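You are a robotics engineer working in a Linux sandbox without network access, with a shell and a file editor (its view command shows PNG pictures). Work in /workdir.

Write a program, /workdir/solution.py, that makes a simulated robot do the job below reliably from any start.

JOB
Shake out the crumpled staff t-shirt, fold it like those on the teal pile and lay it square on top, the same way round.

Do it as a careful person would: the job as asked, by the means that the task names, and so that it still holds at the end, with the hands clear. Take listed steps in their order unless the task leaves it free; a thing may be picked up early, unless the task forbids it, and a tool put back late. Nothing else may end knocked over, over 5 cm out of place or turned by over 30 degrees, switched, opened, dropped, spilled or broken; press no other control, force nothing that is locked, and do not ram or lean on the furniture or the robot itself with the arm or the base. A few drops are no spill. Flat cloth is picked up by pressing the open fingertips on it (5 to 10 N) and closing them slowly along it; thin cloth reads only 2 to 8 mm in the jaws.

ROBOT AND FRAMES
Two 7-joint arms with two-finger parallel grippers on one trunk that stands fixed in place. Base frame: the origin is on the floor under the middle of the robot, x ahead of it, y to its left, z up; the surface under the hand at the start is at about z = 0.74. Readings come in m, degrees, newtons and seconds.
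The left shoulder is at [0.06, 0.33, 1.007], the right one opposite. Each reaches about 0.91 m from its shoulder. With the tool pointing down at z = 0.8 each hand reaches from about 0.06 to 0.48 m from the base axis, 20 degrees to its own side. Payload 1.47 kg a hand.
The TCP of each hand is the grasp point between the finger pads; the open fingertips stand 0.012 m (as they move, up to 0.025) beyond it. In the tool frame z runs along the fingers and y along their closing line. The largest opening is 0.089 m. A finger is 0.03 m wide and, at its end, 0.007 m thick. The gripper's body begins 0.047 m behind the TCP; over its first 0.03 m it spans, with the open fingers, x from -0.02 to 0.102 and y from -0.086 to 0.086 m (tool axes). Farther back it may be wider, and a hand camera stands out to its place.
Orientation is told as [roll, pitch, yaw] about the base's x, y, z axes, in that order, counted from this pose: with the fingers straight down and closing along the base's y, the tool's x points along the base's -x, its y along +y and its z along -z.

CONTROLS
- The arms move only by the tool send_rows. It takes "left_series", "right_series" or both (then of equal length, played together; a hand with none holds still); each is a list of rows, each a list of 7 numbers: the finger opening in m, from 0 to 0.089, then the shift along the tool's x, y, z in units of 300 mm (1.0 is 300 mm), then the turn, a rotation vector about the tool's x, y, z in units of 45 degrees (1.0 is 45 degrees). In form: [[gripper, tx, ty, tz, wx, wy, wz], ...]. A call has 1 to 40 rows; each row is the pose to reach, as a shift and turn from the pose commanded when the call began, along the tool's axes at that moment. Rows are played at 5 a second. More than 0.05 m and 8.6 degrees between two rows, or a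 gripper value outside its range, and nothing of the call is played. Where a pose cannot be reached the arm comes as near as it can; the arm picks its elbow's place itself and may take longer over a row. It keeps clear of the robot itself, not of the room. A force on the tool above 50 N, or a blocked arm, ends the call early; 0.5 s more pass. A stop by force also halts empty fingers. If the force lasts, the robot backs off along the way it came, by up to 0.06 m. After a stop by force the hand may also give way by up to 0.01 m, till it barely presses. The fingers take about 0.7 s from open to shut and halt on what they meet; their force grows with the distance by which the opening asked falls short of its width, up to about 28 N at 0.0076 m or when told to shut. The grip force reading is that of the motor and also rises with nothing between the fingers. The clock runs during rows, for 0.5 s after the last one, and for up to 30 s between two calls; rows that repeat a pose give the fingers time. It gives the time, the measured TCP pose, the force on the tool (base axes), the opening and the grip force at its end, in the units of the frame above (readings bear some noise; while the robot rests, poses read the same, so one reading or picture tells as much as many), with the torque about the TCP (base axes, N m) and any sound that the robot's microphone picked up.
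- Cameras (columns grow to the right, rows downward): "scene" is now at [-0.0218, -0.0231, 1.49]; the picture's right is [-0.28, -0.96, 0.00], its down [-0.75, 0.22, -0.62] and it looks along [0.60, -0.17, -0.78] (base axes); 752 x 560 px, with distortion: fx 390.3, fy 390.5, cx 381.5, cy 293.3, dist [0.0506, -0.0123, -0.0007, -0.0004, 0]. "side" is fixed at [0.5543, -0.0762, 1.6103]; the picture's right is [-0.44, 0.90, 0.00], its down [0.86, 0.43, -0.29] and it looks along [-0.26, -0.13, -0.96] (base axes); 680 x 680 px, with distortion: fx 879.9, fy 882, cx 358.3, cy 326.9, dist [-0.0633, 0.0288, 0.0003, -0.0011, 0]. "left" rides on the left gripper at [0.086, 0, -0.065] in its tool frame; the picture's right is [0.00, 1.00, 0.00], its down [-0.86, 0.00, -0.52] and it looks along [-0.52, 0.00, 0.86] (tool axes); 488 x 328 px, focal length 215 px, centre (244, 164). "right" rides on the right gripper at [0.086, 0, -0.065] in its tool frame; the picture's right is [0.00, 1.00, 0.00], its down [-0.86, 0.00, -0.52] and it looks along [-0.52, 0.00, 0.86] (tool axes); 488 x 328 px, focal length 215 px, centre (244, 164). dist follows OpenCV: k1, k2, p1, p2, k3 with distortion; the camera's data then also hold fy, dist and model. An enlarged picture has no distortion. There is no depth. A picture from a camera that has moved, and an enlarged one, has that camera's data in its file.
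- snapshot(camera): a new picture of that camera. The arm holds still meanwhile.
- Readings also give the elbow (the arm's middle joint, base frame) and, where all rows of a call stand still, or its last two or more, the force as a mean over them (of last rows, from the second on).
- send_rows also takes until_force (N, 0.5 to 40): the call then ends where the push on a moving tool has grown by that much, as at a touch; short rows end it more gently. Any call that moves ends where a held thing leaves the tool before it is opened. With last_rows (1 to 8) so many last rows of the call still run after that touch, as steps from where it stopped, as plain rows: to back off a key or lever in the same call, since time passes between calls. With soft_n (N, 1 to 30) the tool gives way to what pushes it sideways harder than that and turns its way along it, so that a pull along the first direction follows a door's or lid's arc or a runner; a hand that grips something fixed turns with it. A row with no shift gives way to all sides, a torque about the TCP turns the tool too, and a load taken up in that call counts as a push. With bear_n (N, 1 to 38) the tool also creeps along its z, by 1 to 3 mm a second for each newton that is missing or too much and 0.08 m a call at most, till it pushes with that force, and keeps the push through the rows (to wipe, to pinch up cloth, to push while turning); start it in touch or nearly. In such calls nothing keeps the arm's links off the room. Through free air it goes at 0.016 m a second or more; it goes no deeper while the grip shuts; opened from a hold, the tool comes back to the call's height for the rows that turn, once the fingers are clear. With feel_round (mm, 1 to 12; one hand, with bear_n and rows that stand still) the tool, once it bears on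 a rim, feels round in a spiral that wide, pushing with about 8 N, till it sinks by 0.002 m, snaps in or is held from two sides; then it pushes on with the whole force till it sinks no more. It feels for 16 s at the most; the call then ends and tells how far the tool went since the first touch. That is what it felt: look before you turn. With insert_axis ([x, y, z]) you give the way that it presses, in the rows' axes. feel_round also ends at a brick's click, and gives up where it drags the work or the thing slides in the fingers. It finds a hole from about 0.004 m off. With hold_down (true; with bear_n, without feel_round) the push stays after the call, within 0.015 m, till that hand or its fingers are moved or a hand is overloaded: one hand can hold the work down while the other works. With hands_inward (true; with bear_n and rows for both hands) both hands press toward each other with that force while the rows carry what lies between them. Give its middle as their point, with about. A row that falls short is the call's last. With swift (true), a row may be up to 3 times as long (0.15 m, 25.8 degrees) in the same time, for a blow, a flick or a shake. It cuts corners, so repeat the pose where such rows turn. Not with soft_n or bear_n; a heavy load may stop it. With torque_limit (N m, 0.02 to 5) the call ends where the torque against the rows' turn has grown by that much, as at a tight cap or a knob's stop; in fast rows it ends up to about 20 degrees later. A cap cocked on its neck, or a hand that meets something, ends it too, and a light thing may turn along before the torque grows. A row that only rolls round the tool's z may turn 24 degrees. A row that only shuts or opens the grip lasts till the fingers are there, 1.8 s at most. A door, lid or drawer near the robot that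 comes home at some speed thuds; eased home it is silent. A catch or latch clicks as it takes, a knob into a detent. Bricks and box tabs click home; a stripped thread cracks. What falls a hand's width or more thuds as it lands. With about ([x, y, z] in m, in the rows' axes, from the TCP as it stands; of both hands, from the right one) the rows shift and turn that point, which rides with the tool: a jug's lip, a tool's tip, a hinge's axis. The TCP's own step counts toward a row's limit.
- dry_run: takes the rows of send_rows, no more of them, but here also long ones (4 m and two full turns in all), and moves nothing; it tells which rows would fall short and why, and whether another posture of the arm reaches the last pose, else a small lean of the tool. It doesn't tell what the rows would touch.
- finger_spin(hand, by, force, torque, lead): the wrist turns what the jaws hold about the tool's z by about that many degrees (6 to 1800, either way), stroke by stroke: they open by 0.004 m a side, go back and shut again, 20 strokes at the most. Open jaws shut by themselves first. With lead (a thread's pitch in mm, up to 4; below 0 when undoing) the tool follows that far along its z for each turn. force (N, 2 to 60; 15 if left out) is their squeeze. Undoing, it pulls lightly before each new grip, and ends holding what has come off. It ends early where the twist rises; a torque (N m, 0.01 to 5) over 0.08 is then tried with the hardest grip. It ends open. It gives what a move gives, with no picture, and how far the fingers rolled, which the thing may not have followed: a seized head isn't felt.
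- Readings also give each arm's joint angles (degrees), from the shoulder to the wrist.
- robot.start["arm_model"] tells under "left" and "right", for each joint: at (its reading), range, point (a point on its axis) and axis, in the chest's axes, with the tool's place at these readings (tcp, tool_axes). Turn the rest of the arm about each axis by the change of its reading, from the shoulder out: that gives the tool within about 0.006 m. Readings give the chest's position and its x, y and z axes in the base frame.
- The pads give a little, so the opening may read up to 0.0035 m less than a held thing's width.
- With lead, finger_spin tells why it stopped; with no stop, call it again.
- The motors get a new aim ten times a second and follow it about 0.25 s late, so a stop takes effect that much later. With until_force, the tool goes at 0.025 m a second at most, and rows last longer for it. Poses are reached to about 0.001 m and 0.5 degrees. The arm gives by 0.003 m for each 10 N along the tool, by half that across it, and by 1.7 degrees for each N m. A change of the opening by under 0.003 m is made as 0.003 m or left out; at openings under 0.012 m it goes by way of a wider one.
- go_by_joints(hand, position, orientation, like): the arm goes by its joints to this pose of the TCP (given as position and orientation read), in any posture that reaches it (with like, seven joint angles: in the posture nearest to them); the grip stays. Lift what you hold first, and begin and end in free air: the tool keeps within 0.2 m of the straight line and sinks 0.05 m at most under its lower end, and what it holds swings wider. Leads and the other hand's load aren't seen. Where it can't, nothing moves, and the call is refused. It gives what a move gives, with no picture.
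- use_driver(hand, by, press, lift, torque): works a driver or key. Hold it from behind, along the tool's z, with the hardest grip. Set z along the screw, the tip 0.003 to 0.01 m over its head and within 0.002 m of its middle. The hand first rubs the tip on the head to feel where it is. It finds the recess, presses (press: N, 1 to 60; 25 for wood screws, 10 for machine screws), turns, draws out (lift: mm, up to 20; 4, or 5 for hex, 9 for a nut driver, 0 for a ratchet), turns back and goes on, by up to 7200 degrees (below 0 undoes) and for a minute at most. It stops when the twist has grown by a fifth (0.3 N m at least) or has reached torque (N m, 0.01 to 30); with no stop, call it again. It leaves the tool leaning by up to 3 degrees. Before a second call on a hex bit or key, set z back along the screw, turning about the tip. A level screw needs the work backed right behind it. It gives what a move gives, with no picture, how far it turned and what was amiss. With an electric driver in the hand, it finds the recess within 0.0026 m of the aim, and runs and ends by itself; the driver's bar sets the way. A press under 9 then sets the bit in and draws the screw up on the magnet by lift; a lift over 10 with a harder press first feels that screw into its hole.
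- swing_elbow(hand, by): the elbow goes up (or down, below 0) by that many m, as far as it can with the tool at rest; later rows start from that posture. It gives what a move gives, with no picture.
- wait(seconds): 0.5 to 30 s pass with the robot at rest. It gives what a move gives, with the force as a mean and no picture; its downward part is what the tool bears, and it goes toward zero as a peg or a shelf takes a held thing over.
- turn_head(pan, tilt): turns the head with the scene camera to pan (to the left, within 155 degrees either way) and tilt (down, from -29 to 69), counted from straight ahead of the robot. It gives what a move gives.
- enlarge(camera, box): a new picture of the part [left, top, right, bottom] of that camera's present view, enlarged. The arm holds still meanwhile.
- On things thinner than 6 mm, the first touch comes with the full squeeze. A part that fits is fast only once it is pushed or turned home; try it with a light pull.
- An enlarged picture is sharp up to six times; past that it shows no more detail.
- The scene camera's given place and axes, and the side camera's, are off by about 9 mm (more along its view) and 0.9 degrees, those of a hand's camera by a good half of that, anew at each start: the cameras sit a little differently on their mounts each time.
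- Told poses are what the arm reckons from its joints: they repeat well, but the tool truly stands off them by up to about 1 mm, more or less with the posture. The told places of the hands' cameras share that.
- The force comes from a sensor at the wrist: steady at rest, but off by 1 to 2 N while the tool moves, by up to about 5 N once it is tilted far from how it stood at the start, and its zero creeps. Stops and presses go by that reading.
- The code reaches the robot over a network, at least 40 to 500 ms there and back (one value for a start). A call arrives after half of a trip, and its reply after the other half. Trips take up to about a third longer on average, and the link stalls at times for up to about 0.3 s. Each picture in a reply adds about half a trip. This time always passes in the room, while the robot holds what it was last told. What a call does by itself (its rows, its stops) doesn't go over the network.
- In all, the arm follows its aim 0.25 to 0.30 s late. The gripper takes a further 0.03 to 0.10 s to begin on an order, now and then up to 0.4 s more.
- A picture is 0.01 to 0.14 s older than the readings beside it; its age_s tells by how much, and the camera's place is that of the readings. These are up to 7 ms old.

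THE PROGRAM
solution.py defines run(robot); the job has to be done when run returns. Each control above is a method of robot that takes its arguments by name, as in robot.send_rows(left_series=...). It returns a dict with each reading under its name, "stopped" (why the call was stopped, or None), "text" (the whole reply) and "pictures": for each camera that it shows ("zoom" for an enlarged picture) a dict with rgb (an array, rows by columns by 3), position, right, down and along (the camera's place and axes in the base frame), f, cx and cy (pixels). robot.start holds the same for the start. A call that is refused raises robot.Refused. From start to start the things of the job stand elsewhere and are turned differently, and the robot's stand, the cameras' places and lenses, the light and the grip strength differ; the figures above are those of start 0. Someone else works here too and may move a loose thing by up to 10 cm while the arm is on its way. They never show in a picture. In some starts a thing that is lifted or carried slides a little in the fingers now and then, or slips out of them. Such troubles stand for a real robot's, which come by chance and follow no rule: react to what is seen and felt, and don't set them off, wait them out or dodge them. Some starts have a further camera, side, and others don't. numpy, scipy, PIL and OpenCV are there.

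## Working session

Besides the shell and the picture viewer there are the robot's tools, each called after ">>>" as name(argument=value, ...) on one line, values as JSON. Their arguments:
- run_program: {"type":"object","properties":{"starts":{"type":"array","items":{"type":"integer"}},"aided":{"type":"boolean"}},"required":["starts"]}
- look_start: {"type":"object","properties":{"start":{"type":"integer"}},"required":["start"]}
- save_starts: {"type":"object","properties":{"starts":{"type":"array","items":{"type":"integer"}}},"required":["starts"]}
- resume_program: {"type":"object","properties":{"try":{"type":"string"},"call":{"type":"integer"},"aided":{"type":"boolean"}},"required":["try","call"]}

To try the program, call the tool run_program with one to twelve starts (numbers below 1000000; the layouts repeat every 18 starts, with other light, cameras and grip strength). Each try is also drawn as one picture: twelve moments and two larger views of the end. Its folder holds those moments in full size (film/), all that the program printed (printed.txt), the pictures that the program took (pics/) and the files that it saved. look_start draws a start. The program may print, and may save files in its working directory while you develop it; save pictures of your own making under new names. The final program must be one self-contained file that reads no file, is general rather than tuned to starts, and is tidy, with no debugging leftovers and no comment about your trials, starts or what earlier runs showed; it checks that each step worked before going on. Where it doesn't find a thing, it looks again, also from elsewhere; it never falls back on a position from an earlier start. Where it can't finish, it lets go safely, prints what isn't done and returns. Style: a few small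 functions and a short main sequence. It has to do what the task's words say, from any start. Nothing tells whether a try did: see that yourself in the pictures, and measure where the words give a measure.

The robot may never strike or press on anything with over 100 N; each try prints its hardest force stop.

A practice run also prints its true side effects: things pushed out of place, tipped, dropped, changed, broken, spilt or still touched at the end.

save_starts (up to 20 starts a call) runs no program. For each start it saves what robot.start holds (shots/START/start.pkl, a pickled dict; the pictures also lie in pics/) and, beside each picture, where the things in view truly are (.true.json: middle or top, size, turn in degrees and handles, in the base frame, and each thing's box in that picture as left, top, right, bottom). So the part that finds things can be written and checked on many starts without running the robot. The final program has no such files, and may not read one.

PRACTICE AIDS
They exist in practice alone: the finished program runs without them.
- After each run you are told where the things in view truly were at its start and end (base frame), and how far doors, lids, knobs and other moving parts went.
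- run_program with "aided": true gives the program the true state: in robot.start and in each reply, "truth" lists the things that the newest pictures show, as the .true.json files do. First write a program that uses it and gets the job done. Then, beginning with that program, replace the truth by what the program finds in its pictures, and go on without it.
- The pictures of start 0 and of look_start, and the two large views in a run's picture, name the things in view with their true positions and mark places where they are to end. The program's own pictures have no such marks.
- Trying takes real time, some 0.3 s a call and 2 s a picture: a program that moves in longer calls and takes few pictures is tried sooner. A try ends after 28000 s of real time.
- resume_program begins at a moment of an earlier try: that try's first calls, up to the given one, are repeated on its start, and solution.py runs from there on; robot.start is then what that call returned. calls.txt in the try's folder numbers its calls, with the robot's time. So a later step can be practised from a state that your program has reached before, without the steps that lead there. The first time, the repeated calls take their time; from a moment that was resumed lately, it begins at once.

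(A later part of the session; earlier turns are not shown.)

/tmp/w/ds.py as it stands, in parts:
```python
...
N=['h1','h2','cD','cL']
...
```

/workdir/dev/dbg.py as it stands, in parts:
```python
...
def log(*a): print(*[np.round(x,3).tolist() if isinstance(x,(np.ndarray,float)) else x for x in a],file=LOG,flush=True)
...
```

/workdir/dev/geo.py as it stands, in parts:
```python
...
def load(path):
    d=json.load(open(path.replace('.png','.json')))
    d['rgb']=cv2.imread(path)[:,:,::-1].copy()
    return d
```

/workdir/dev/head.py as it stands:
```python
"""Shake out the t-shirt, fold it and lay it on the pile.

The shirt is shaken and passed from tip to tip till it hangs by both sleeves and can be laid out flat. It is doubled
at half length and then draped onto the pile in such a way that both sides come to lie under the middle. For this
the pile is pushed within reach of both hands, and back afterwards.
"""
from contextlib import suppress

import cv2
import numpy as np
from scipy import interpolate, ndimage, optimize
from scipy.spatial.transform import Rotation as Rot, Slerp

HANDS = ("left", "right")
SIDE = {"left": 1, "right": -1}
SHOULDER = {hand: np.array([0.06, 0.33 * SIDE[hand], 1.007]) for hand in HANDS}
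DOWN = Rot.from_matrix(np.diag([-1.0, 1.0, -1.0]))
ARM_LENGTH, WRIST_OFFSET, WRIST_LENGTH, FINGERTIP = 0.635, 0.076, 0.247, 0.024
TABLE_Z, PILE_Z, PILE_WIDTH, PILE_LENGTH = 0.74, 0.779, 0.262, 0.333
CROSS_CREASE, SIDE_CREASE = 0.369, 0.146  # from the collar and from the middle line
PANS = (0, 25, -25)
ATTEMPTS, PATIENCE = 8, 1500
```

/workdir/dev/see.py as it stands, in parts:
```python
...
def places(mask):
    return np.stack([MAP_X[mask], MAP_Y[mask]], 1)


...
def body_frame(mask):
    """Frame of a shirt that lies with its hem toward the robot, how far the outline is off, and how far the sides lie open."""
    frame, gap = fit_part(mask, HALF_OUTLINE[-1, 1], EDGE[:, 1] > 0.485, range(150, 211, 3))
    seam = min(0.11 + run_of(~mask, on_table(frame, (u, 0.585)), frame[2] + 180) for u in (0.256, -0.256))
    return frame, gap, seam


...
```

View /workdir/dev/m.png

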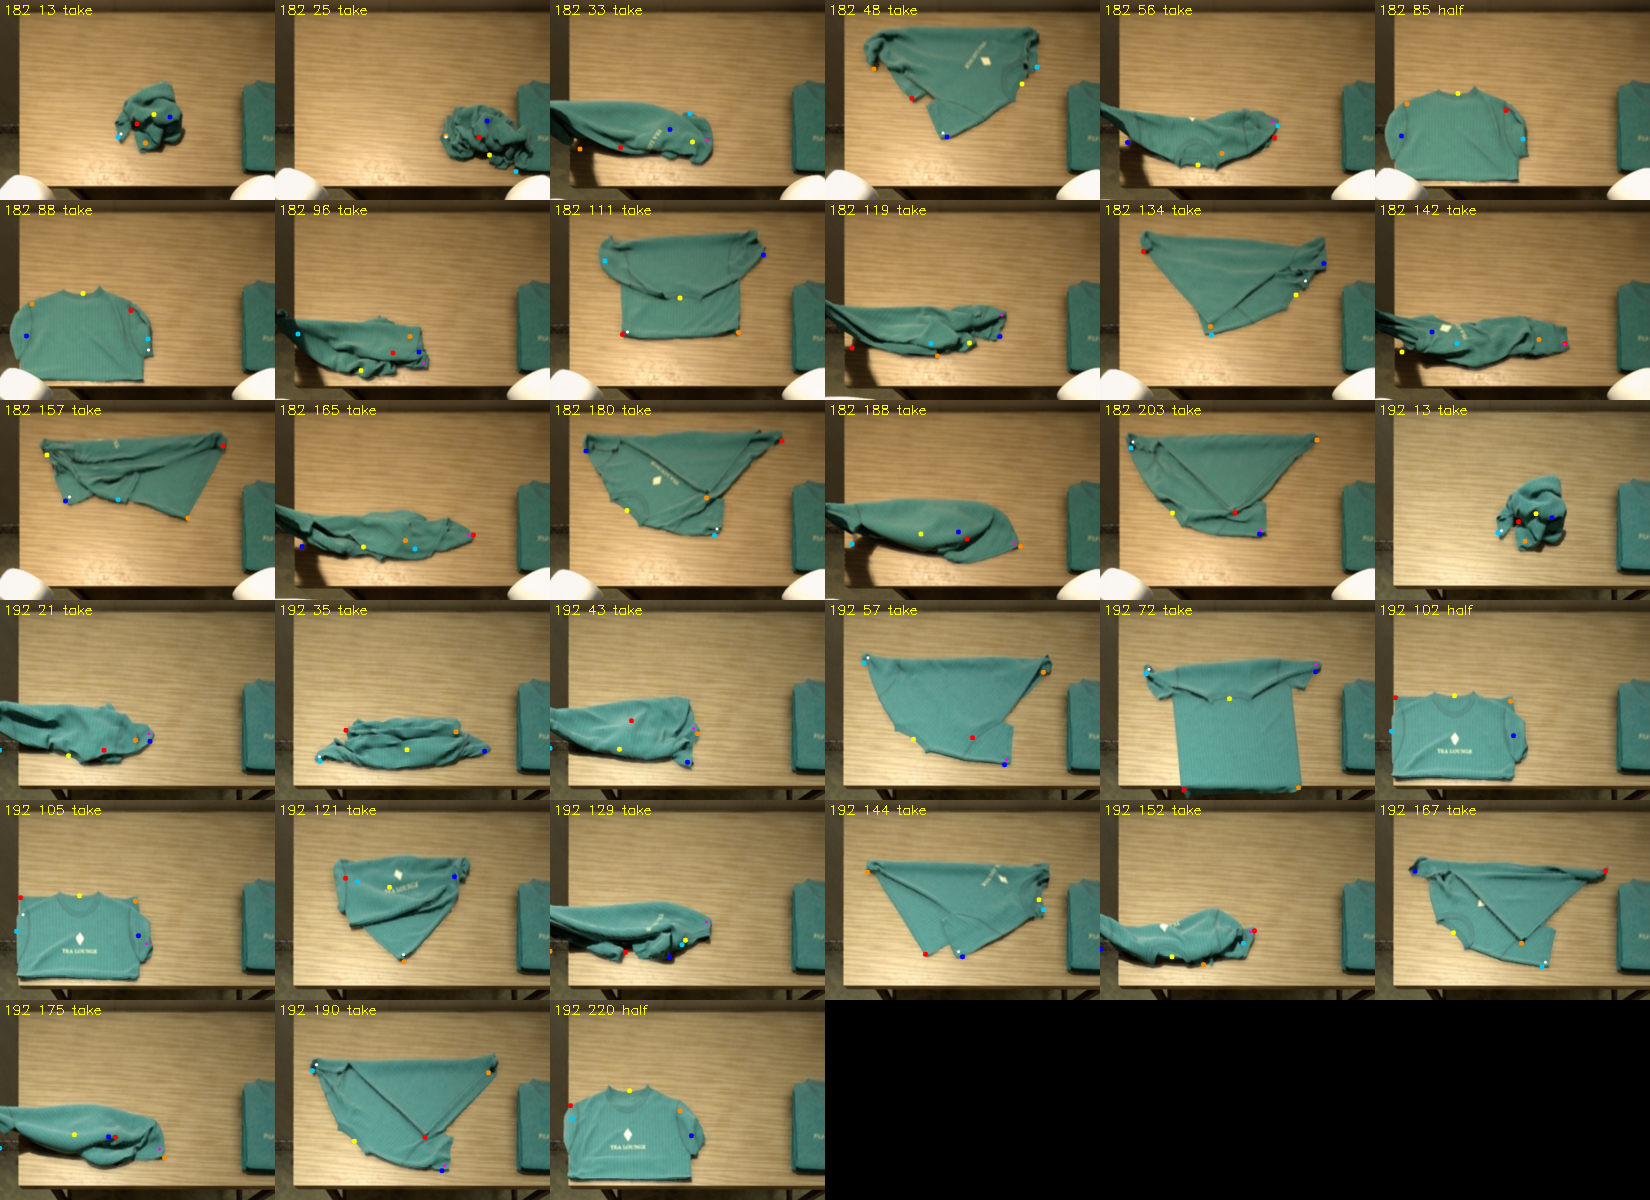

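```bash
cd /tmp/w; python3 ds.py > ds.txt; cat > /tmp/w/ft5.py <<'E'
exec(open('/workdir/dev/lib.py').read())
D=pickle.load(open('/tmp/w/ds.pkl','rb')); N=['h1','h2','cD','cL']
def name(e,p,r=0.11):
    k=np.linalg.norm(e['true']-p,axis=1); return '+'.join(N[j] for j in np.flatnonzero(k<r)) or '?'
H=[]
for e in D:
    mask=e['mask']; fr,gap,seam=body_frame(mask); P=places(mask); e['fit']=fr,gap,seam
    L=open(e['f'].rsplit('/',1)[0]+'/log.txt').read(); near=float(re.findall(r'^scene \[.*?\] \[.*?\] (\S+)',L,re.M)[0])
    end=np.mean([e['held'][h][0] for h in HANDS])
    if gap<0.008 and seam>0.367:
        H.append((near,end,end-P[:,0].min(),P[:,0].min()-near,e['true'][:2,0].min()-near,seam)); 
        if H[-1][3]<0.02: print('edge',e['name'],np.round(H[-1],3))
    elif gap<0.0145 and seam>0.19: print(e['name'],'gap %.4f seam %.3f'%(gap,seam),[name(e,e['held'][h]) for h in HANDS],'extremes',name(e,P[np.argmax(P[:,1])],0.07),name(e,P[np.argmin(P[:,1])],0.07))
pickle.dump(D,open('/tmp/w/ds.pkl','wb'))
H=np.array(H); print(np.percentile(H[:,2],[0,10,50,90,100]).round(3)); print(np.percentile(H[H[:,0]<0.3,2],[0,10,50,90,100]).round(3))
E
time python3 /tmp/w/ft5.py
```

```text
012/13:46 gap 0.0047 seam 0.289 ['cL', 'cD'] extremes cL cD
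012/40:46 gap 0.0043 seam 0.351 ['cL', 'cD'] extremes cL cD
edge 012/44:34 [ 0.346  0.802  0.481 -0.026 -0.02   0.42 ]
edge 012/48:34 [ 0.398  0.847  0.461 -0.012 -0.009  0.416]
edge 013/62:35 [0.347 0.8   0.442 0.011 0.023 0.394]
edge 013/66:35 [ 0.397  0.847  0.485 -0.035 -0.019  0.42 ]
013/70:34 gap 0.0144 seam 0.209 ['cL', 'h2'] extremes cL h2
014/73:48 gap 0.0049 seam 0.349 ['cL', 'cD'] extremes cL cD
edge 014/84:35 [0.395 0.843 0.441 0.007 0.021 0.408]
edge 015/102:35 [ 0.397  0.846  0.456 -0.007  0.012  0.414]
016/109:34 gap 0.0144 seam 0.216 ['cL', 'h2'] extremes cL h2
016/116:35 gap 0.0035 seam 0.367 ['cL', 'cD'] extremes cL cD
edge 016/116:51 [ 0.348  0.8    0.476 -0.024 -0.013  0.42 ]
016/117:35 gap 0.0030 seam 0.363 ['cL', 'cD'] extremes cL cD
016/120:35 gap 0.0097 seam 0.417 ['cL', 'cD'] extremes cL cD
017/129:35 gap 0.0126 seam 0.215 ['cL', 'h2'] extremes cL h2
edge 017/138:35 [ 0.395  0.843  0.459 -0.011 -0.004  0.415]
edge 017/139:35 [0.298 0.799 0.493 0.008 0.006 0.413]
edge 018/152:35 [0.346 0.8   0.435 0.018 0.024 0.399]
018/153:34 gap 0.0140 seam 0.216 ['cL', 'h2'] extremes cL h2
edge 018/161:35 [ 0.346  0.8    0.489 -0.036 -0.014  0.412]
022/164:162 gap 0.0051 seam 0.251 ['cD', 'cL'] extremes cD cL
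022/167:35 gap 0.0139 seam 0.237 ['cL', 'h2'] extremes cL h2
022/167:169 gap 0.0108 seam 0.242 ['cD', 'cL'] extremes cD cL
022/167:215 gap 0.0139 seam 0.198 ['cD', 'h1'] extremes cD h1
edge 022/170:173 [0.347 0.8   0.434 0.019 0.019 0.386]
022/172:34 gap 0.0068 seam 0.366 ['cL', 'cD'] extremes cL cD
022/172:235 gap 0.0032 seam 0.353 ['cD', 'cL'] extremes cD cL
022/172:249 gap 0.0032 seam 0.365 ['cD', 'cL'] extremes cD cL
edge 022/174:35 [ 0.396  0.846  0.496 -0.046 -0.024  0.418]
edge 022/179:35 [0.344 0.798 0.442 0.012 0.032 0.402]
edge 022/179:169 [ 0.344  0.8    0.498 -0.042 -0.012  0.404]
023/180:97 gap 0.0060 seam 0.336 ['cL', 'cD'] extremes h1 cD
023/180:112 gap 0.0063 seam 0.310 ['?', 'cD'] extremes h1 cD
023/181:118 gap 0.0109 seam 0.405 ['cL', 'cD'] extremes cL cD
023/182:110 gap 0.0059 seam 0.239 ['cL', 'cD'] extremes cL cD
023/183:94 gap 0.0102 seam 0.341 ['cL', 'cD'] extremes cL cD
023/188:64 gap 0.0125 seam 0.377 ['cL', 'cD'] extremes cL cD
023/188:96 gap 0.0059 seam 0.354 ['cL', 'cD'] extremes cL cD
edge 023/188:112 [ 0.347  0.798  0.492 -0.041 -0.013  0.406]
023/190:93 gap 0.0028 seam 0.301 ['cL', 'cD'] extremes cL cD
023/190:123 gap 0.0032 seam 0.351 ['cL', 'cD'] extremes cL cD
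023/192:71 gap 0.0042 seam 0.332 ['cL', 'cD'] extremes cL cD
edge 023/192:87 [ 0.396  0.844  0.504 -0.056 -0.03   0.39 ]
edge 023/192:205 [ 0.396  0.846  0.484 -0.034 -0.023  0.421]
023/193:34 gap 0.0144 seam 0.201 ['cL', 'h2'] extremes cL h2
023/193:121 gap 0.0108 seam 0.248 ['cL', 'cD'] extremes cL cD
edge 023/193:182 [ 0.294  0.8    0.51  -0.004 -0.001  0.404]
edge 023/197:106 [ 0.346  0.799  0.463 -0.01   0.008  0.41 ]
[0.397 0.416 0.447 0.485 0.526]
[0.397 0.416 0.447 0.477 0.526]
real	2m53.128s
user	2m49.015s
sys	0m1.726s
```

```bash
cd /workdir; ls; ls dev; wc -l dev/head.py dev/see.py dev/rig.py dev/steps.py dev/dbg.py; cat dev/mk.sh
```

```text
__pycache__
dev
pics
runs
shots
solution.py
start0
dbg.py
dbg22.py
e1.py
e10.py
e11.py
e12.py
e13.py
e14.py
e15.py
e16.py
e17.py
e18.py
e2.py
e3.py
e4.py
e5.py
e6.py
e7.py
e8.py
e9.py
endtru.py
fake.py
fake2.py
fin.py
fr.py
geo.py
hchk.py
head.py
head22.py
hf.py
k1.py
kv.py
lays.py
lib.py
lib0.py
lib1.py
m.png
m1.png
m13.png
m14.png
m2.png
mk.sh
mont.py
res.py
rig.py
rig17.py
rig22.py
rig_old.py
rv.sh
see.py
see17.py
see22.py
see_old.py
starts0.png
starts1.png
steps.py
steps12.py
steps13.py
steps14.py
steps15.py
steps16.py
steps17.py
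steps18.py
steps22.py
steps5.py
steps6.py
sum.sh
t1.py
top.png
tops.py
tru.py
x1.py
   23 dev/head.py
  215 dev/see.py
  194 dev/rig.py
  459 dev/steps.py
   81 dev/dbg.py
  972 total
#!/bin/bash
cd /workdir; cat "$@" > /workdir/solution.py; python3 -m py_compile solution.py; date
```

```bash
cd /workdir; cat dev/head.py dev/see.py
```

```text
"""Shake out the t-shirt, fold it and lay it on the pile.

The shirt is shaken and passed from tip to tip till it hangs by both sleeves and can be laid out flat. It is doubled
at half length and then draped onto the pile in such a way that both sides come to lie under the middle. For this
the pile is pushed within reach of both hands, and back afterwards.
"""
from contextlib import suppress

import cv2
import numpy as np
from scipy import interpolate, ndimage, optimize
from scipy.spatial.transform import Rotation as Rot, Slerp

HANDS = ("left", "right")
SIDE = {"left": 1, "right": -1}
SHOULDER = {hand: np.array([0.06, 0.33 * SIDE[hand], 1.007]) for hand in HANDS}
DOWN = Rot.from_matrix(np.diag([-1.0, 1.0, -1.0]))
ARM_LENGTH, WRIST_OFFSET, WRIST_LENGTH, FINGERTIP = 0.635, 0.076, 0.247, 0.024
TABLE_Z, PILE_Z, PILE_WIDTH, PILE_LENGTH = 0.74, 0.779, 0.262, 0.333
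CROSS_CREASE, SIDE_CREASE = 0.369, 0.146  # from the collar and from the middle line
PANS = (0, 25, -25)
ATTEMPTS, PATIENCE = 8, 1500


# ---------------------------------------------------------------- seeing
CELL = 0.002
MAP_X, MAP_Y = np.meshgrid(np.arange(0.1, 1.15, CELL), np.arange(-0.95, 0.95, CELL), indexing="ij")
# Half of the flat shirt, from the neck round the sleeve to the hem: u from its middle line, v from its collar.
HALF_OUTLINE = np.array([(0, 0.017), (0.04, 0.013), (0.076, 0.0), (0.096, 0.023), (0.203, 0.061),
                         (0.367, 0.178), (0.285, 0.305), (0.239, 0.284), (0.239, 0.695)])


def project(pic, points):
    d = np.asarray(points) - pic["position"]
    depth = np.maximum(d @ pic["along"], 1e-3)
    x, y = d @ pic["right"] / depth, d @ pic["down"] / depth
    if pic.get("dist") is not None:
        k1, k2, p1, p2, k3 = pic["dist"]
        r2 = np.minimum(x * x + y * y, 3)
        k = 1 + r2 * (k1 + r2 * (k2 + r2 * k3))
        x, y = x * k + 2 * p1 * x * y + p2 * (r2 + 2 * x * x), y * k + 2 * p2 * x * y + p1 * (r2 + 2 * y * y)
    return np.stack([pic["f"] * x + pic["cx"], pic.get("fy", pic["f"]) * y + pic["cy"]], -1)


def corrected(pic, error):
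    axes = np.stack([pic["right"], pic["down"], pic["along"]], 1)
    right, down, along = (axes @ Rot.from_rotvec(error[3:]).as_matrix()).T
    return dict(pic, position=pic["position"] + axes @ error[:3], right=right, down=down, along=along)


def top_view(pic, z):
    """The picture as a map of the plane at height z."""
    uv = project(pic, np.stack([MAP_X, MAP_Y, np.full_like(MAP_X, z)], -1)).astype(np.float32)
    return cv2.remap(np.ascontiguousarray(pic["rgb"]), uv, None, cv2.INTER_LINEAR).astype(np.float32)


def tint(rgb):
    """Above 0.06 on teal cloth, below 0.04 on the table."""
    rgb = cv2.GaussianBlur(rgb.astype(np.float32), (0, 0), 0.8)
    return (rgb[..., 1] - rgb[..., 0]) / (rgb[..., 1] + rgb[..., 0] + 20)


def places(mask):
    return np.stack([MAP_X[mask], MAP_Y[mask]], 1)


def sample(image, points):
    points = np.asarray(points)
    index = [(points[..., 0] - MAP_X[0, 0]) / CELL, (points[..., 1] - MAP_Y[0, 0]) / CELL]
    return ndimage.map_coordinates(image, np.reshape(index, (2, -1)), float, order=1, mode="nearest").reshape(points.shape[:-1])


def signed_distance(mask):
    return (ndimage.distance_transform_edt(~mask) - ndimage.distance_transform_edt(mask) + mask - 0.5) * CELL


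def blobs(mask, least):
    """The connected parts of a mask above an area, the largest first."""
    labels, n = ndimage.label(ndimage.binary_opening(mask, iterations=1))
    sizes = np.bincount(labels.ravel())[1:] * CELL ** 2
    return [ndimage.binary_fill_holes(labels == i + 1) for i in np.argsort(-sizes) if sizes[i] > least]


def unit(degrees):
    return np.stack([np.cos(np.radians(degrees)), np.sin(np.radians(degrees))], -1)


def heading(v):
    return np.degrees(np.arctan2(v[1], v[0]))


def on_table(frame, uv):
    """frame = (x, y, heading of v); u points 90 degrees to the left of v."""
    frame, uv = np.asarray(frame), np.asarray(uv, float)
    return frame[..., :2] + uv[..., :1] * unit(frame[..., 2] + 90) + uv[..., 1:] * unit(frame[..., 2])


def in_frame(frame, points):
    return (points - frame[:2]) @ np.stack([unit(frame[2] + 90), unit(frame[2])], 1)


def outline():
    """Points round the flat shirt, 5 mm apart, and their outward normals."""
    corners = np.vstack([HALF_OUTLINE, HALF_OUTLINE[::-1] * (-1, 1)])
    points, normals = [], []
    for a, b in zip(corners, corners[1:]):
        length = np.linalg.norm(b - a)
        for share in np.arange(0.0025, length, 0.005) / length:
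            points.append(a + share * (b - a))
            normals.append(unit(heading(b - a) - 90))
    return np.array(points), np.array(normals)


EDGE, NORMAL = outline()


def edge_gaps(distance, frames, part):
    """How far each point of a part of the outline lies from a like-facing edge of the cloth."""
    frames = np.asarray(frames)[..., None, :]
    on, inside, outside = (sample(distance, on_table(frames, EDGE[part] + out * NORMAL[part])) - out for out in (0, -0.02, 0.02))
    return abs(on) + 0.3 * np.maximum(inside, 0) + 0.3 * np.maximum(-outside, 0)


def refine(distance, frame, part):
    def miss(step):
        return np.r_[np.minimum(edge_gaps(distance, frame + step * (1, 1, 100), part), 0.025), 0.1 * step]

    def slope(step):
        return np.stack([miss(step + e) - miss(step - e) for e in 0.0005 * np.eye(3)], 1) / 0.001
    fit = optimize.least_squares(miss, np.zeros(3), slope, loss="cauchy", f_scale=0.005, x_scale=0.01, max_nfev=20)
    return frame + fit.x * (1, 1, 100)


def fit_part(mask, anchor, part, headings):
    """The frame, with a point of the outline on the cloth's edge, in which a part of the outline fits best."""
    distance = signed_distance(mask)
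    rim = places(mask & ~ndimage.binary_erosion(mask))
    rim = rim[np.unique(np.round(rim / 0.008), axis=0, return_index=True)[1]]
    frames = np.array([(*(point - anchor * unit(turn)), turn) for point in rim for turn in headings])
    rough = np.minimum(edge_gaps(distance, frames, np.flatnonzero(part)[::4]), 0.02).mean(1)
    fits = [refine(distance, frame, part) for frame in frames[np.argsort(rough)[:30]]]
    gaps = np.minimum(edge_gaps(distance, fits, part), 0.03).mean(1)
    return fits[np.argmin(gaps)], gaps.min()


def run_of(mask, start, direction):
    """How far a mask reaches from a point in a direction."""
    steps = np.arange(0, 0.7, 0.0005)
    return steps[np.argmin(sample(mask, start + steps[:, None] * unit(direction)) > 0.5)]


def body_frame(mask):
    """Frame of a shirt that lies with its hem toward the robot, how far the outline is off, and how far the sides lie open."""
    frame, gap = fit_part(mask, HALF_OUTLINE[-1, 1], EDGE[:, 1] > 0.485, range(150, 211, 3))
    seam = min(0.11 + run_of(~mask, on_table(frame, (u, 0.585)), frame[2] + 180) for u in (0.256, -0.256))
    return frame, gap, seam


def table_edges(pic, inside):
    """Near, far and left edge of the table top round a point on it."""
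    view = top_view(pic, TABLE_Z)
    bare = ndimage.binary_erosion(tint(view) < 0.04, iterations=5) & view.any(2)
    light = np.where(bare, np.log(view.sum(2) + 30), np.nan)
    i, j = ((inside - (MAP_X[0, 0], MAP_Y[0, 0])) / CELL).astype(int)

    def run_length(strip):
        fall = np.ma.median(np.ma.masked_invalid(strip[:-6] - strip[6:]), axis=1).filled(0)
        return CELL * (np.argmax(fall > 0.5 * fall.max()) + 5)
    across = light[:, j - 150:j + 150]
    near, far = inside[0] - run_length(across[i::-1]), inside[0] + run_length(across[i:])
    along = light[(MAP_X[:, 0] > near + 0.1) & (MAP_X[:, 0] < far - 0.1), j:]
    return near, far, inside[1] + run_length(along.T)


def side_of(mask, middle, direction, half):
    """Distance from a point to the straight side of a mask that faces a direction, and the way it truly faces."""
    across = np.linspace(-half, half, 16)
    reach = np.array([run_of(mask, middle + offset * unit(direction + 90), direction) for offset in across])
    return np.median(reach), direction - np.degrees(np.arctan(np.median(reach[8:] - reach[:8]) / (across[8] - across[0])))


def pile_top(pic, frame):
    """Frame (v toward the robot) of the pile's top, from its far and right edges, and the length that shows."""
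    mask = ndimage.binary_fill_holes(tint(top_view(pic, PILE_Z)) > 0.06)
    shrink = (pic["position"][2] - PILE_Z) / (pic["position"][2] - TABLE_Z)
    for _ in range(3):
        sides = [side_of(mask, frame[:2], frame[2] + turn, half) for turn, half in ((90, 0.12), (180, 0.09), (0, 0.09))]
        edges = np.array([1, -1, 1]) * [reach for reach, _ in sides]
        foot = (edges - (1 - shrink) * in_frame(frame, pic["position"][:2])[[0, 1, 1]]) / shrink
        right, far, near = np.where(abs(foot) < abs(edges), foot, edges)
        frame = np.r_[on_table(frame, (right - PILE_WIDTH / 2, far + PILE_LENGTH / 2)), sides[0][1] - 90]
    return frame, near - far


def print_cells(view, mask):
    """Where the shirt shows its print, and how bright its cells are."""
    red, green = view[..., 0] / np.median(view[..., 0][mask]), tint(view)
    return ndimage.binary_erosion(mask, iterations=12) & (green < 0.5 * np.median(green[mask])) & (red > 1.5), red


def print_frame(view, mask):
    """Frame of the shirt's print, with the origin in its diamond and v toward the lettering; None if it doesn't show."""
    printed, red = print_cells(view, mask)
    depth = ndimage.distance_transform_edt(printed) * CELL
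    if depth.max() < 0.008:
        return None
    centre = places(depth > 0.6 * depth.max()).mean(0)
    lettering = [(u, v) for u in np.arange(-0.066, 0.067, CELL) for v in np.arange(-0.004, 0.005, CELL)]
    frames = np.array([(*(centre + gap * unit(turn)), turn) for gap in np.arange(0.044, 0.066, CELL) for turn in np.arange(150, 210, 0.5)])
    return np.r_[centre, frames[np.argmax(sample(np.minimum(red, 2), on_table(frames[:, None], lettering)).mean(1)), 2]]


def finger_offset(pic, tcp, axes, opening):
    """Where the fingertips are seen in an enlarged picture, less where they should be, in pixels; and how clearly."""
    tip = 0.012 - 0.042 + np.sqrt(0.055 ** 2 - (opening / 2 - 0.009) ** 2) - 0.001
    grey = np.log(cv2.GaussianBlur(pic["rgb"].astype(np.float32).mean(2), (0, 0), 1) + 25)
    shapes = []
    for length in (0.02, 0.035):
        shape = np.zeros(grey.shape, np.uint8)
        for side in (1, -1):
            box = [(x, side * (opening / 2 + y), tip - z) for x in (-0.015, 0.015) for y in (0, 0.007) for z in (0, length)]
            cv2.fillConvexPoly(shape, cv2.convexHull(np.round(project(pic, tcp + box @ axes.T)).astype(np.int32)), 1)
        shapes.append(shape)
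    disc = cv2.getStructuringElement(cv2.MORPH_ELLIPSE, (11, 11))
    outside = (cv2.dilate(shapes[0], disc) > shapes[1]).astype(np.float32)
    inside = (shapes[0] > cv2.erode(shapes[1], disc)).astype(np.float32)
    x, y, w, h = cv2.boundingRect((outside + inside).astype(np.uint8))
    kernel = (outside / outside.sum() - inside / inside.sum())[y:y + h, x:x + w]
    _, contrast, _, at = cv2.minMaxLoc(cv2.matchTemplate(grey, kernel, cv2.TM_CCORR))
    return np.subtract(at, (x, y)), contrast


def camera_error(sightings):
    """Shift and turn of the head camera on its mount, from (picture, point, pixel) triples."""
    def miss(error):
        off = [(project(corrected(pic, error), point) - pixel) / pic["f"] / 0.0015 for pic, point, pixel in sightings]
        return np.r_[np.ravel(off), error / [0.009, 0.009, 0.015, 0.016, 0.016, 0.016]]
    return optimize.least_squares(miss, np.zeros(6), loss="soft_l1", x_scale=0.01).x
```

```bash
cd /workdir; cat dev/rig.py
```

```text
# ---------------------------------------------------------------- moving
class Setback(Exception):
    """A step did not work; a hold may say where to take the shirt next."""

    def __init__(self, reason, hold=None):
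        super().__init__(reason)
        self.hold = hold


class Lost(Exception):
    """The shirt is out of the robot's reach."""


def bearing(hand, point):
    return heading(np.asarray(point)[:2] - SHOULDER[hand][:2])


def lean_for(hand, tip, fingers=(0, 0, -1)):
    """Least outward lean of the fingers with which the arm reaches a fingertip point, and how far it then falls short."""
    leans = Rot.from_rotvec(np.outer(np.radians(np.arange(0, 130, 0.25)), [*unit(bearing(hand, tip) - 90), 0]))
    z = leans.apply(fingers)
    to_shoulder = SHOULDER[hand] - (tip - (WRIST_LENGTH + FINGERTIP) * z)
    along = (to_shoulder * z).sum(1)
    stretch = np.hypot(along, np.linalg.norm(to_shoulder - along[:, None] * z, axis=1) - WRIST_OFFSET)
    limit = max(np.interp(tip[2], [0.8, 1.1], [ARM_LENGTH, ARM_LENGTH - 0.045]), stretch.min() + 0.012)
    best = np.argmax(stretch <= limit)
    return leans[best], stretch[best] - ARM_LENGTH


def lean_aside(hand, point, forward=0):
    """Least sideways lean of the fingers with which the arm reaches a point on the table."""
    for aside in np.arange(0, 46, 3) * np.sign(point[1] - SHOULDER[hand][1]):
        fingers = Rot.from_rotvec([aside, -forward, 0], degrees=True).apply([0, 0, -1])
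        if lean_for(hand, np.r_[point, TABLE_Z], fingers)[0].magnitude() < 0.02:
            break
    return aside


def tool_pose(hand, state):
    axes = Rot.from_rotvec([state[6], -state[5], 0], degrees=True) * Rot.from_euler("z", state[3], degrees=True) * DOWN
    axes = lean_for(hand, state[:3], axes.apply([0, 0, 1]))[0] * axes
    return state[:3] - axes.apply([0, 0, FINGERTIP]), axes


class Rig:
    """The robot, steered by a state (fingertip x, y, z, yaw, opening, lean to x, lean to y) for each hand."""

    def __init__(self, robot):
        self.robot, self.reading = robot, robot.start
        self.state = {hand: np.array([*self.tip(hand), 180, 0.089, 0, 0]) for hand in HANDS}
        self.pan, self.camera_error = None, np.zeros(6)

    def call(self, name, **arguments):
        try:
            reply = getattr(self.robot, name)(**arguments)
        except self.robot.Refused as reason:
            raise Setback(f"the robot refused {name}: {reason}") from None
        if "left_position" in reply:
            self.reading = reply
        return reply

    def pose(self, hand):
        turn = Rot.from_euler("xyz", self.reading[hand + "_orientation"], degrees=True)
        return np.array(self.reading[hand + "_position"]), turn * DOWN

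    def tip(self, hand):
        tcp, axes = self.pose(hand)
        return tcp + axes.apply([0, 0, FINGERTIP])

    def span(self):
        return np.linalg.norm(self.tip("left") - self.tip("right"))

    def opening(self, hand):
        return self.reading[hand + "_opening"]

    def holds(self, hand):
        return self.state[hand][4] == 0 and 0.001 <= self.opening(hand) < 0.02

    def play(self, paths, **options):
        """Send absolute poses (tcp, axes, opening) and check the outcome; True if a touch that was asked for ended them."""
        for first in range(0, len(next(iter(paths.values()))), 40):
            series = {}
            for hand, path in paths.items():
                origin, axes = self.pose(hand)
                series[hand + "_series"] = [
                    [float(opening), *(axes.inv().apply(tcp - origin) / 0.3).tolist(),
                     *((axes.inv() * turn).as_rotvec() / (np.pi / 4)).tolist()]
                    for tcp, turn, opening in path[first:first + 40]]
            stopped = self.call("send_rows", **series, **options)["stopped"]
            for hand, path in paths.items():
                goal, _, opening = path[first:first + 40][-1]
                if opening == 0 and not self.holds(hand):
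                    stopped = f"the {hand} hand holds no cloth"
                elif not stopped and "bear_n" not in options and np.linalg.norm(self.pose(hand)[0] - goal) > 0.025:
                    stopped = f"the {hand} hand fell short"
            if stopped:
                for hand in paths:
                    self.state[hand][:3] = self.tip(hand)
                if "until_force" not in options or "as was asked" not in stopped:
                    raise Setback(stopped)
                return True
        return False

    def move(self, ways, step=0.046, hold=0, **options):
        """Go through waypoints in straight lines, the hands in step. None or a short waypoint keeps a value."""
        paths = {hand: [(*self.pose(hand), self.state[hand][4])] for hand in ways}
        for leg, length in enumerate(np.broadcast_to(step, max(map(len, ways.values())))):
            ends = {}
            for hand, way in ways.items():
                goal = list(way[min(leg, len(way) - 1)]) + [None] * 7
                ends[hand] = np.array([old if new is None else new for old, new in zip(self.state[hand], goal)])
            rows = self.rows_between(ends, {hand: path[-1] for hand, path in paths.items()}, length, options.get("swift"))
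            for hand in ways:
                paths[hand] += rows[hand]
            self.state.update(ends)
        return self.play({hand: path[1:] + path[-1:] * hold for hand, path in paths.items()}, **options)

    def rows_between(self, ends, firsts, step, swift):
        """Poses from the present states to the ends, spaced evenly within the limits of a row."""
        share = np.linspace(0, 1, 41)
        curves, effort = {}, np.full(40, 1e-6)
        for hand, end in ends.items():
            states = np.linspace(self.state[hand], end, 41)
            poses = [firsts[hand][:2]] + [tool_pose(hand, state) for state in states[1:]]
            tcps, turns = np.array([p[0] for p in poses]), Rot.concatenate([p[1] for p in poses])
            curves[hand] = interpolate.interp1d(share, np.c_[tcps, states[:, 4]], axis=0), Slerp(share, turns)
            effort = np.max([effort, np.linalg.norm(np.diff(tcps, axis=0), axis=1) / step,
                             (turns[:-1].inv() * turns[1:]).magnitude() / np.radians(23 if swift else 7.8)], 0)
        total = np.r_[0, np.cumsum(effort)]
        at = np.interp(np.linspace(0, total[-1], int(np.ceil(total[-1])) + 1)[1:], total, share)
        return {hand: [(line(t)[:3], turn(t), np.clip(line(t)[3], 0, 0.089)) for t in at]
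                for hand, (line, turn) in curves.items()}

    def grip(self, openings, **options):
        """Work the fingers through a series of openings for each hand."""
        for hand, series in openings.items():
            self.state[hand][4] = series[-1]
        self.play({hand: [(*self.pose(hand), opening) for opening in series] for hand, series in openings.items()}, **options)
        for hand in openings:
            self.state[hand][:3] = self.tip(hand)

    def by_joints(self, hand, position, orientation, yaw):
        """Go to a pose in the posture with the elbow upright."""
        side, turn = SIDE[hand], bearing(hand, position)
        self.call("go_by_joints", hand=hand, position=position, orientation=orientation,
                  like=[-side * turn, -33, 0, 125, 0, 90, side * (yaw - 180 - turn)])

    def home(self):
        for hand, side in SIDE.items():
            self.state[hand][:3] = 0.35, 0.45 * side, 1.1 - FINGERTIP
            try:
                self.by_joints(hand, [0.35, 0.45 * side, 1.1], [0, 0, 180], 180)
            except Setback:
                self.move({hand: [()]})

    def untwist(self, hands):
        """Bring an arm that has wound itself up back to its usual posture, if need be from nearer its shoulder."""
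        for hand in hands:
            if abs(self.reading[hand + "_joint angles"][2]) < 20:
                continue
            state, pose = self.state[hand], (self.reading[hand + "_position"], self.reading[hand + "_orientation"])
            for last in (False, True):
                try:
                    self.by_joints(hand, *pose, state[3])
                    self.state[hand] = state
                    break
                except Setback:
                    back = (*(SHOULDER[hand][:2] + 0.34 * unit(bearing(hand, state))), 1.05, None, None, 0, 0)
                    self.move({hand: [state if last else back]})

    def park(self, hands=HANDS):
        """Draw the hands up and aside, out of the camera's view."""
        ways = {}
        for hand in hands:
            x, _, z = self.state[hand][:3]
            rest = (0.22, 0.6 * SIDE[hand], 1.08, 180 + 30 * SIDE[hand], 0.05, 0, 0)
            if np.linalg.norm(self.tip(hand) - rest[:3]) > 0.03:
                ways[hand] = [(None, None, max(z, 0.88)), (max(x, 0.35), None, max(z, 0.92)), rest]
        if ways:
            self.move(ways)
            self.untwist(ways)

    def look(self, pan=0):
        if pan != self.pan:
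            self.call("turn_head", pan=pan, tilt=56)
            self.pan = pan
        return corrected(self.call("snapshot", camera="scene")["pictures"]["scene"], self.camera_error)

    def zoom(self, pic, point, half_width):
        half = np.array([half_width, 0.75 * half_width])
        middle = np.clip(project(pic, point), half, pic["rgb"].shape[1::-1] - half)
        box = np.r_[middle - half, middle + half].astype(int).tolist()
        return corrected(self.call("enlarge", camera="scene", box=box)["pictures"]["zoom"], self.camera_error)
```

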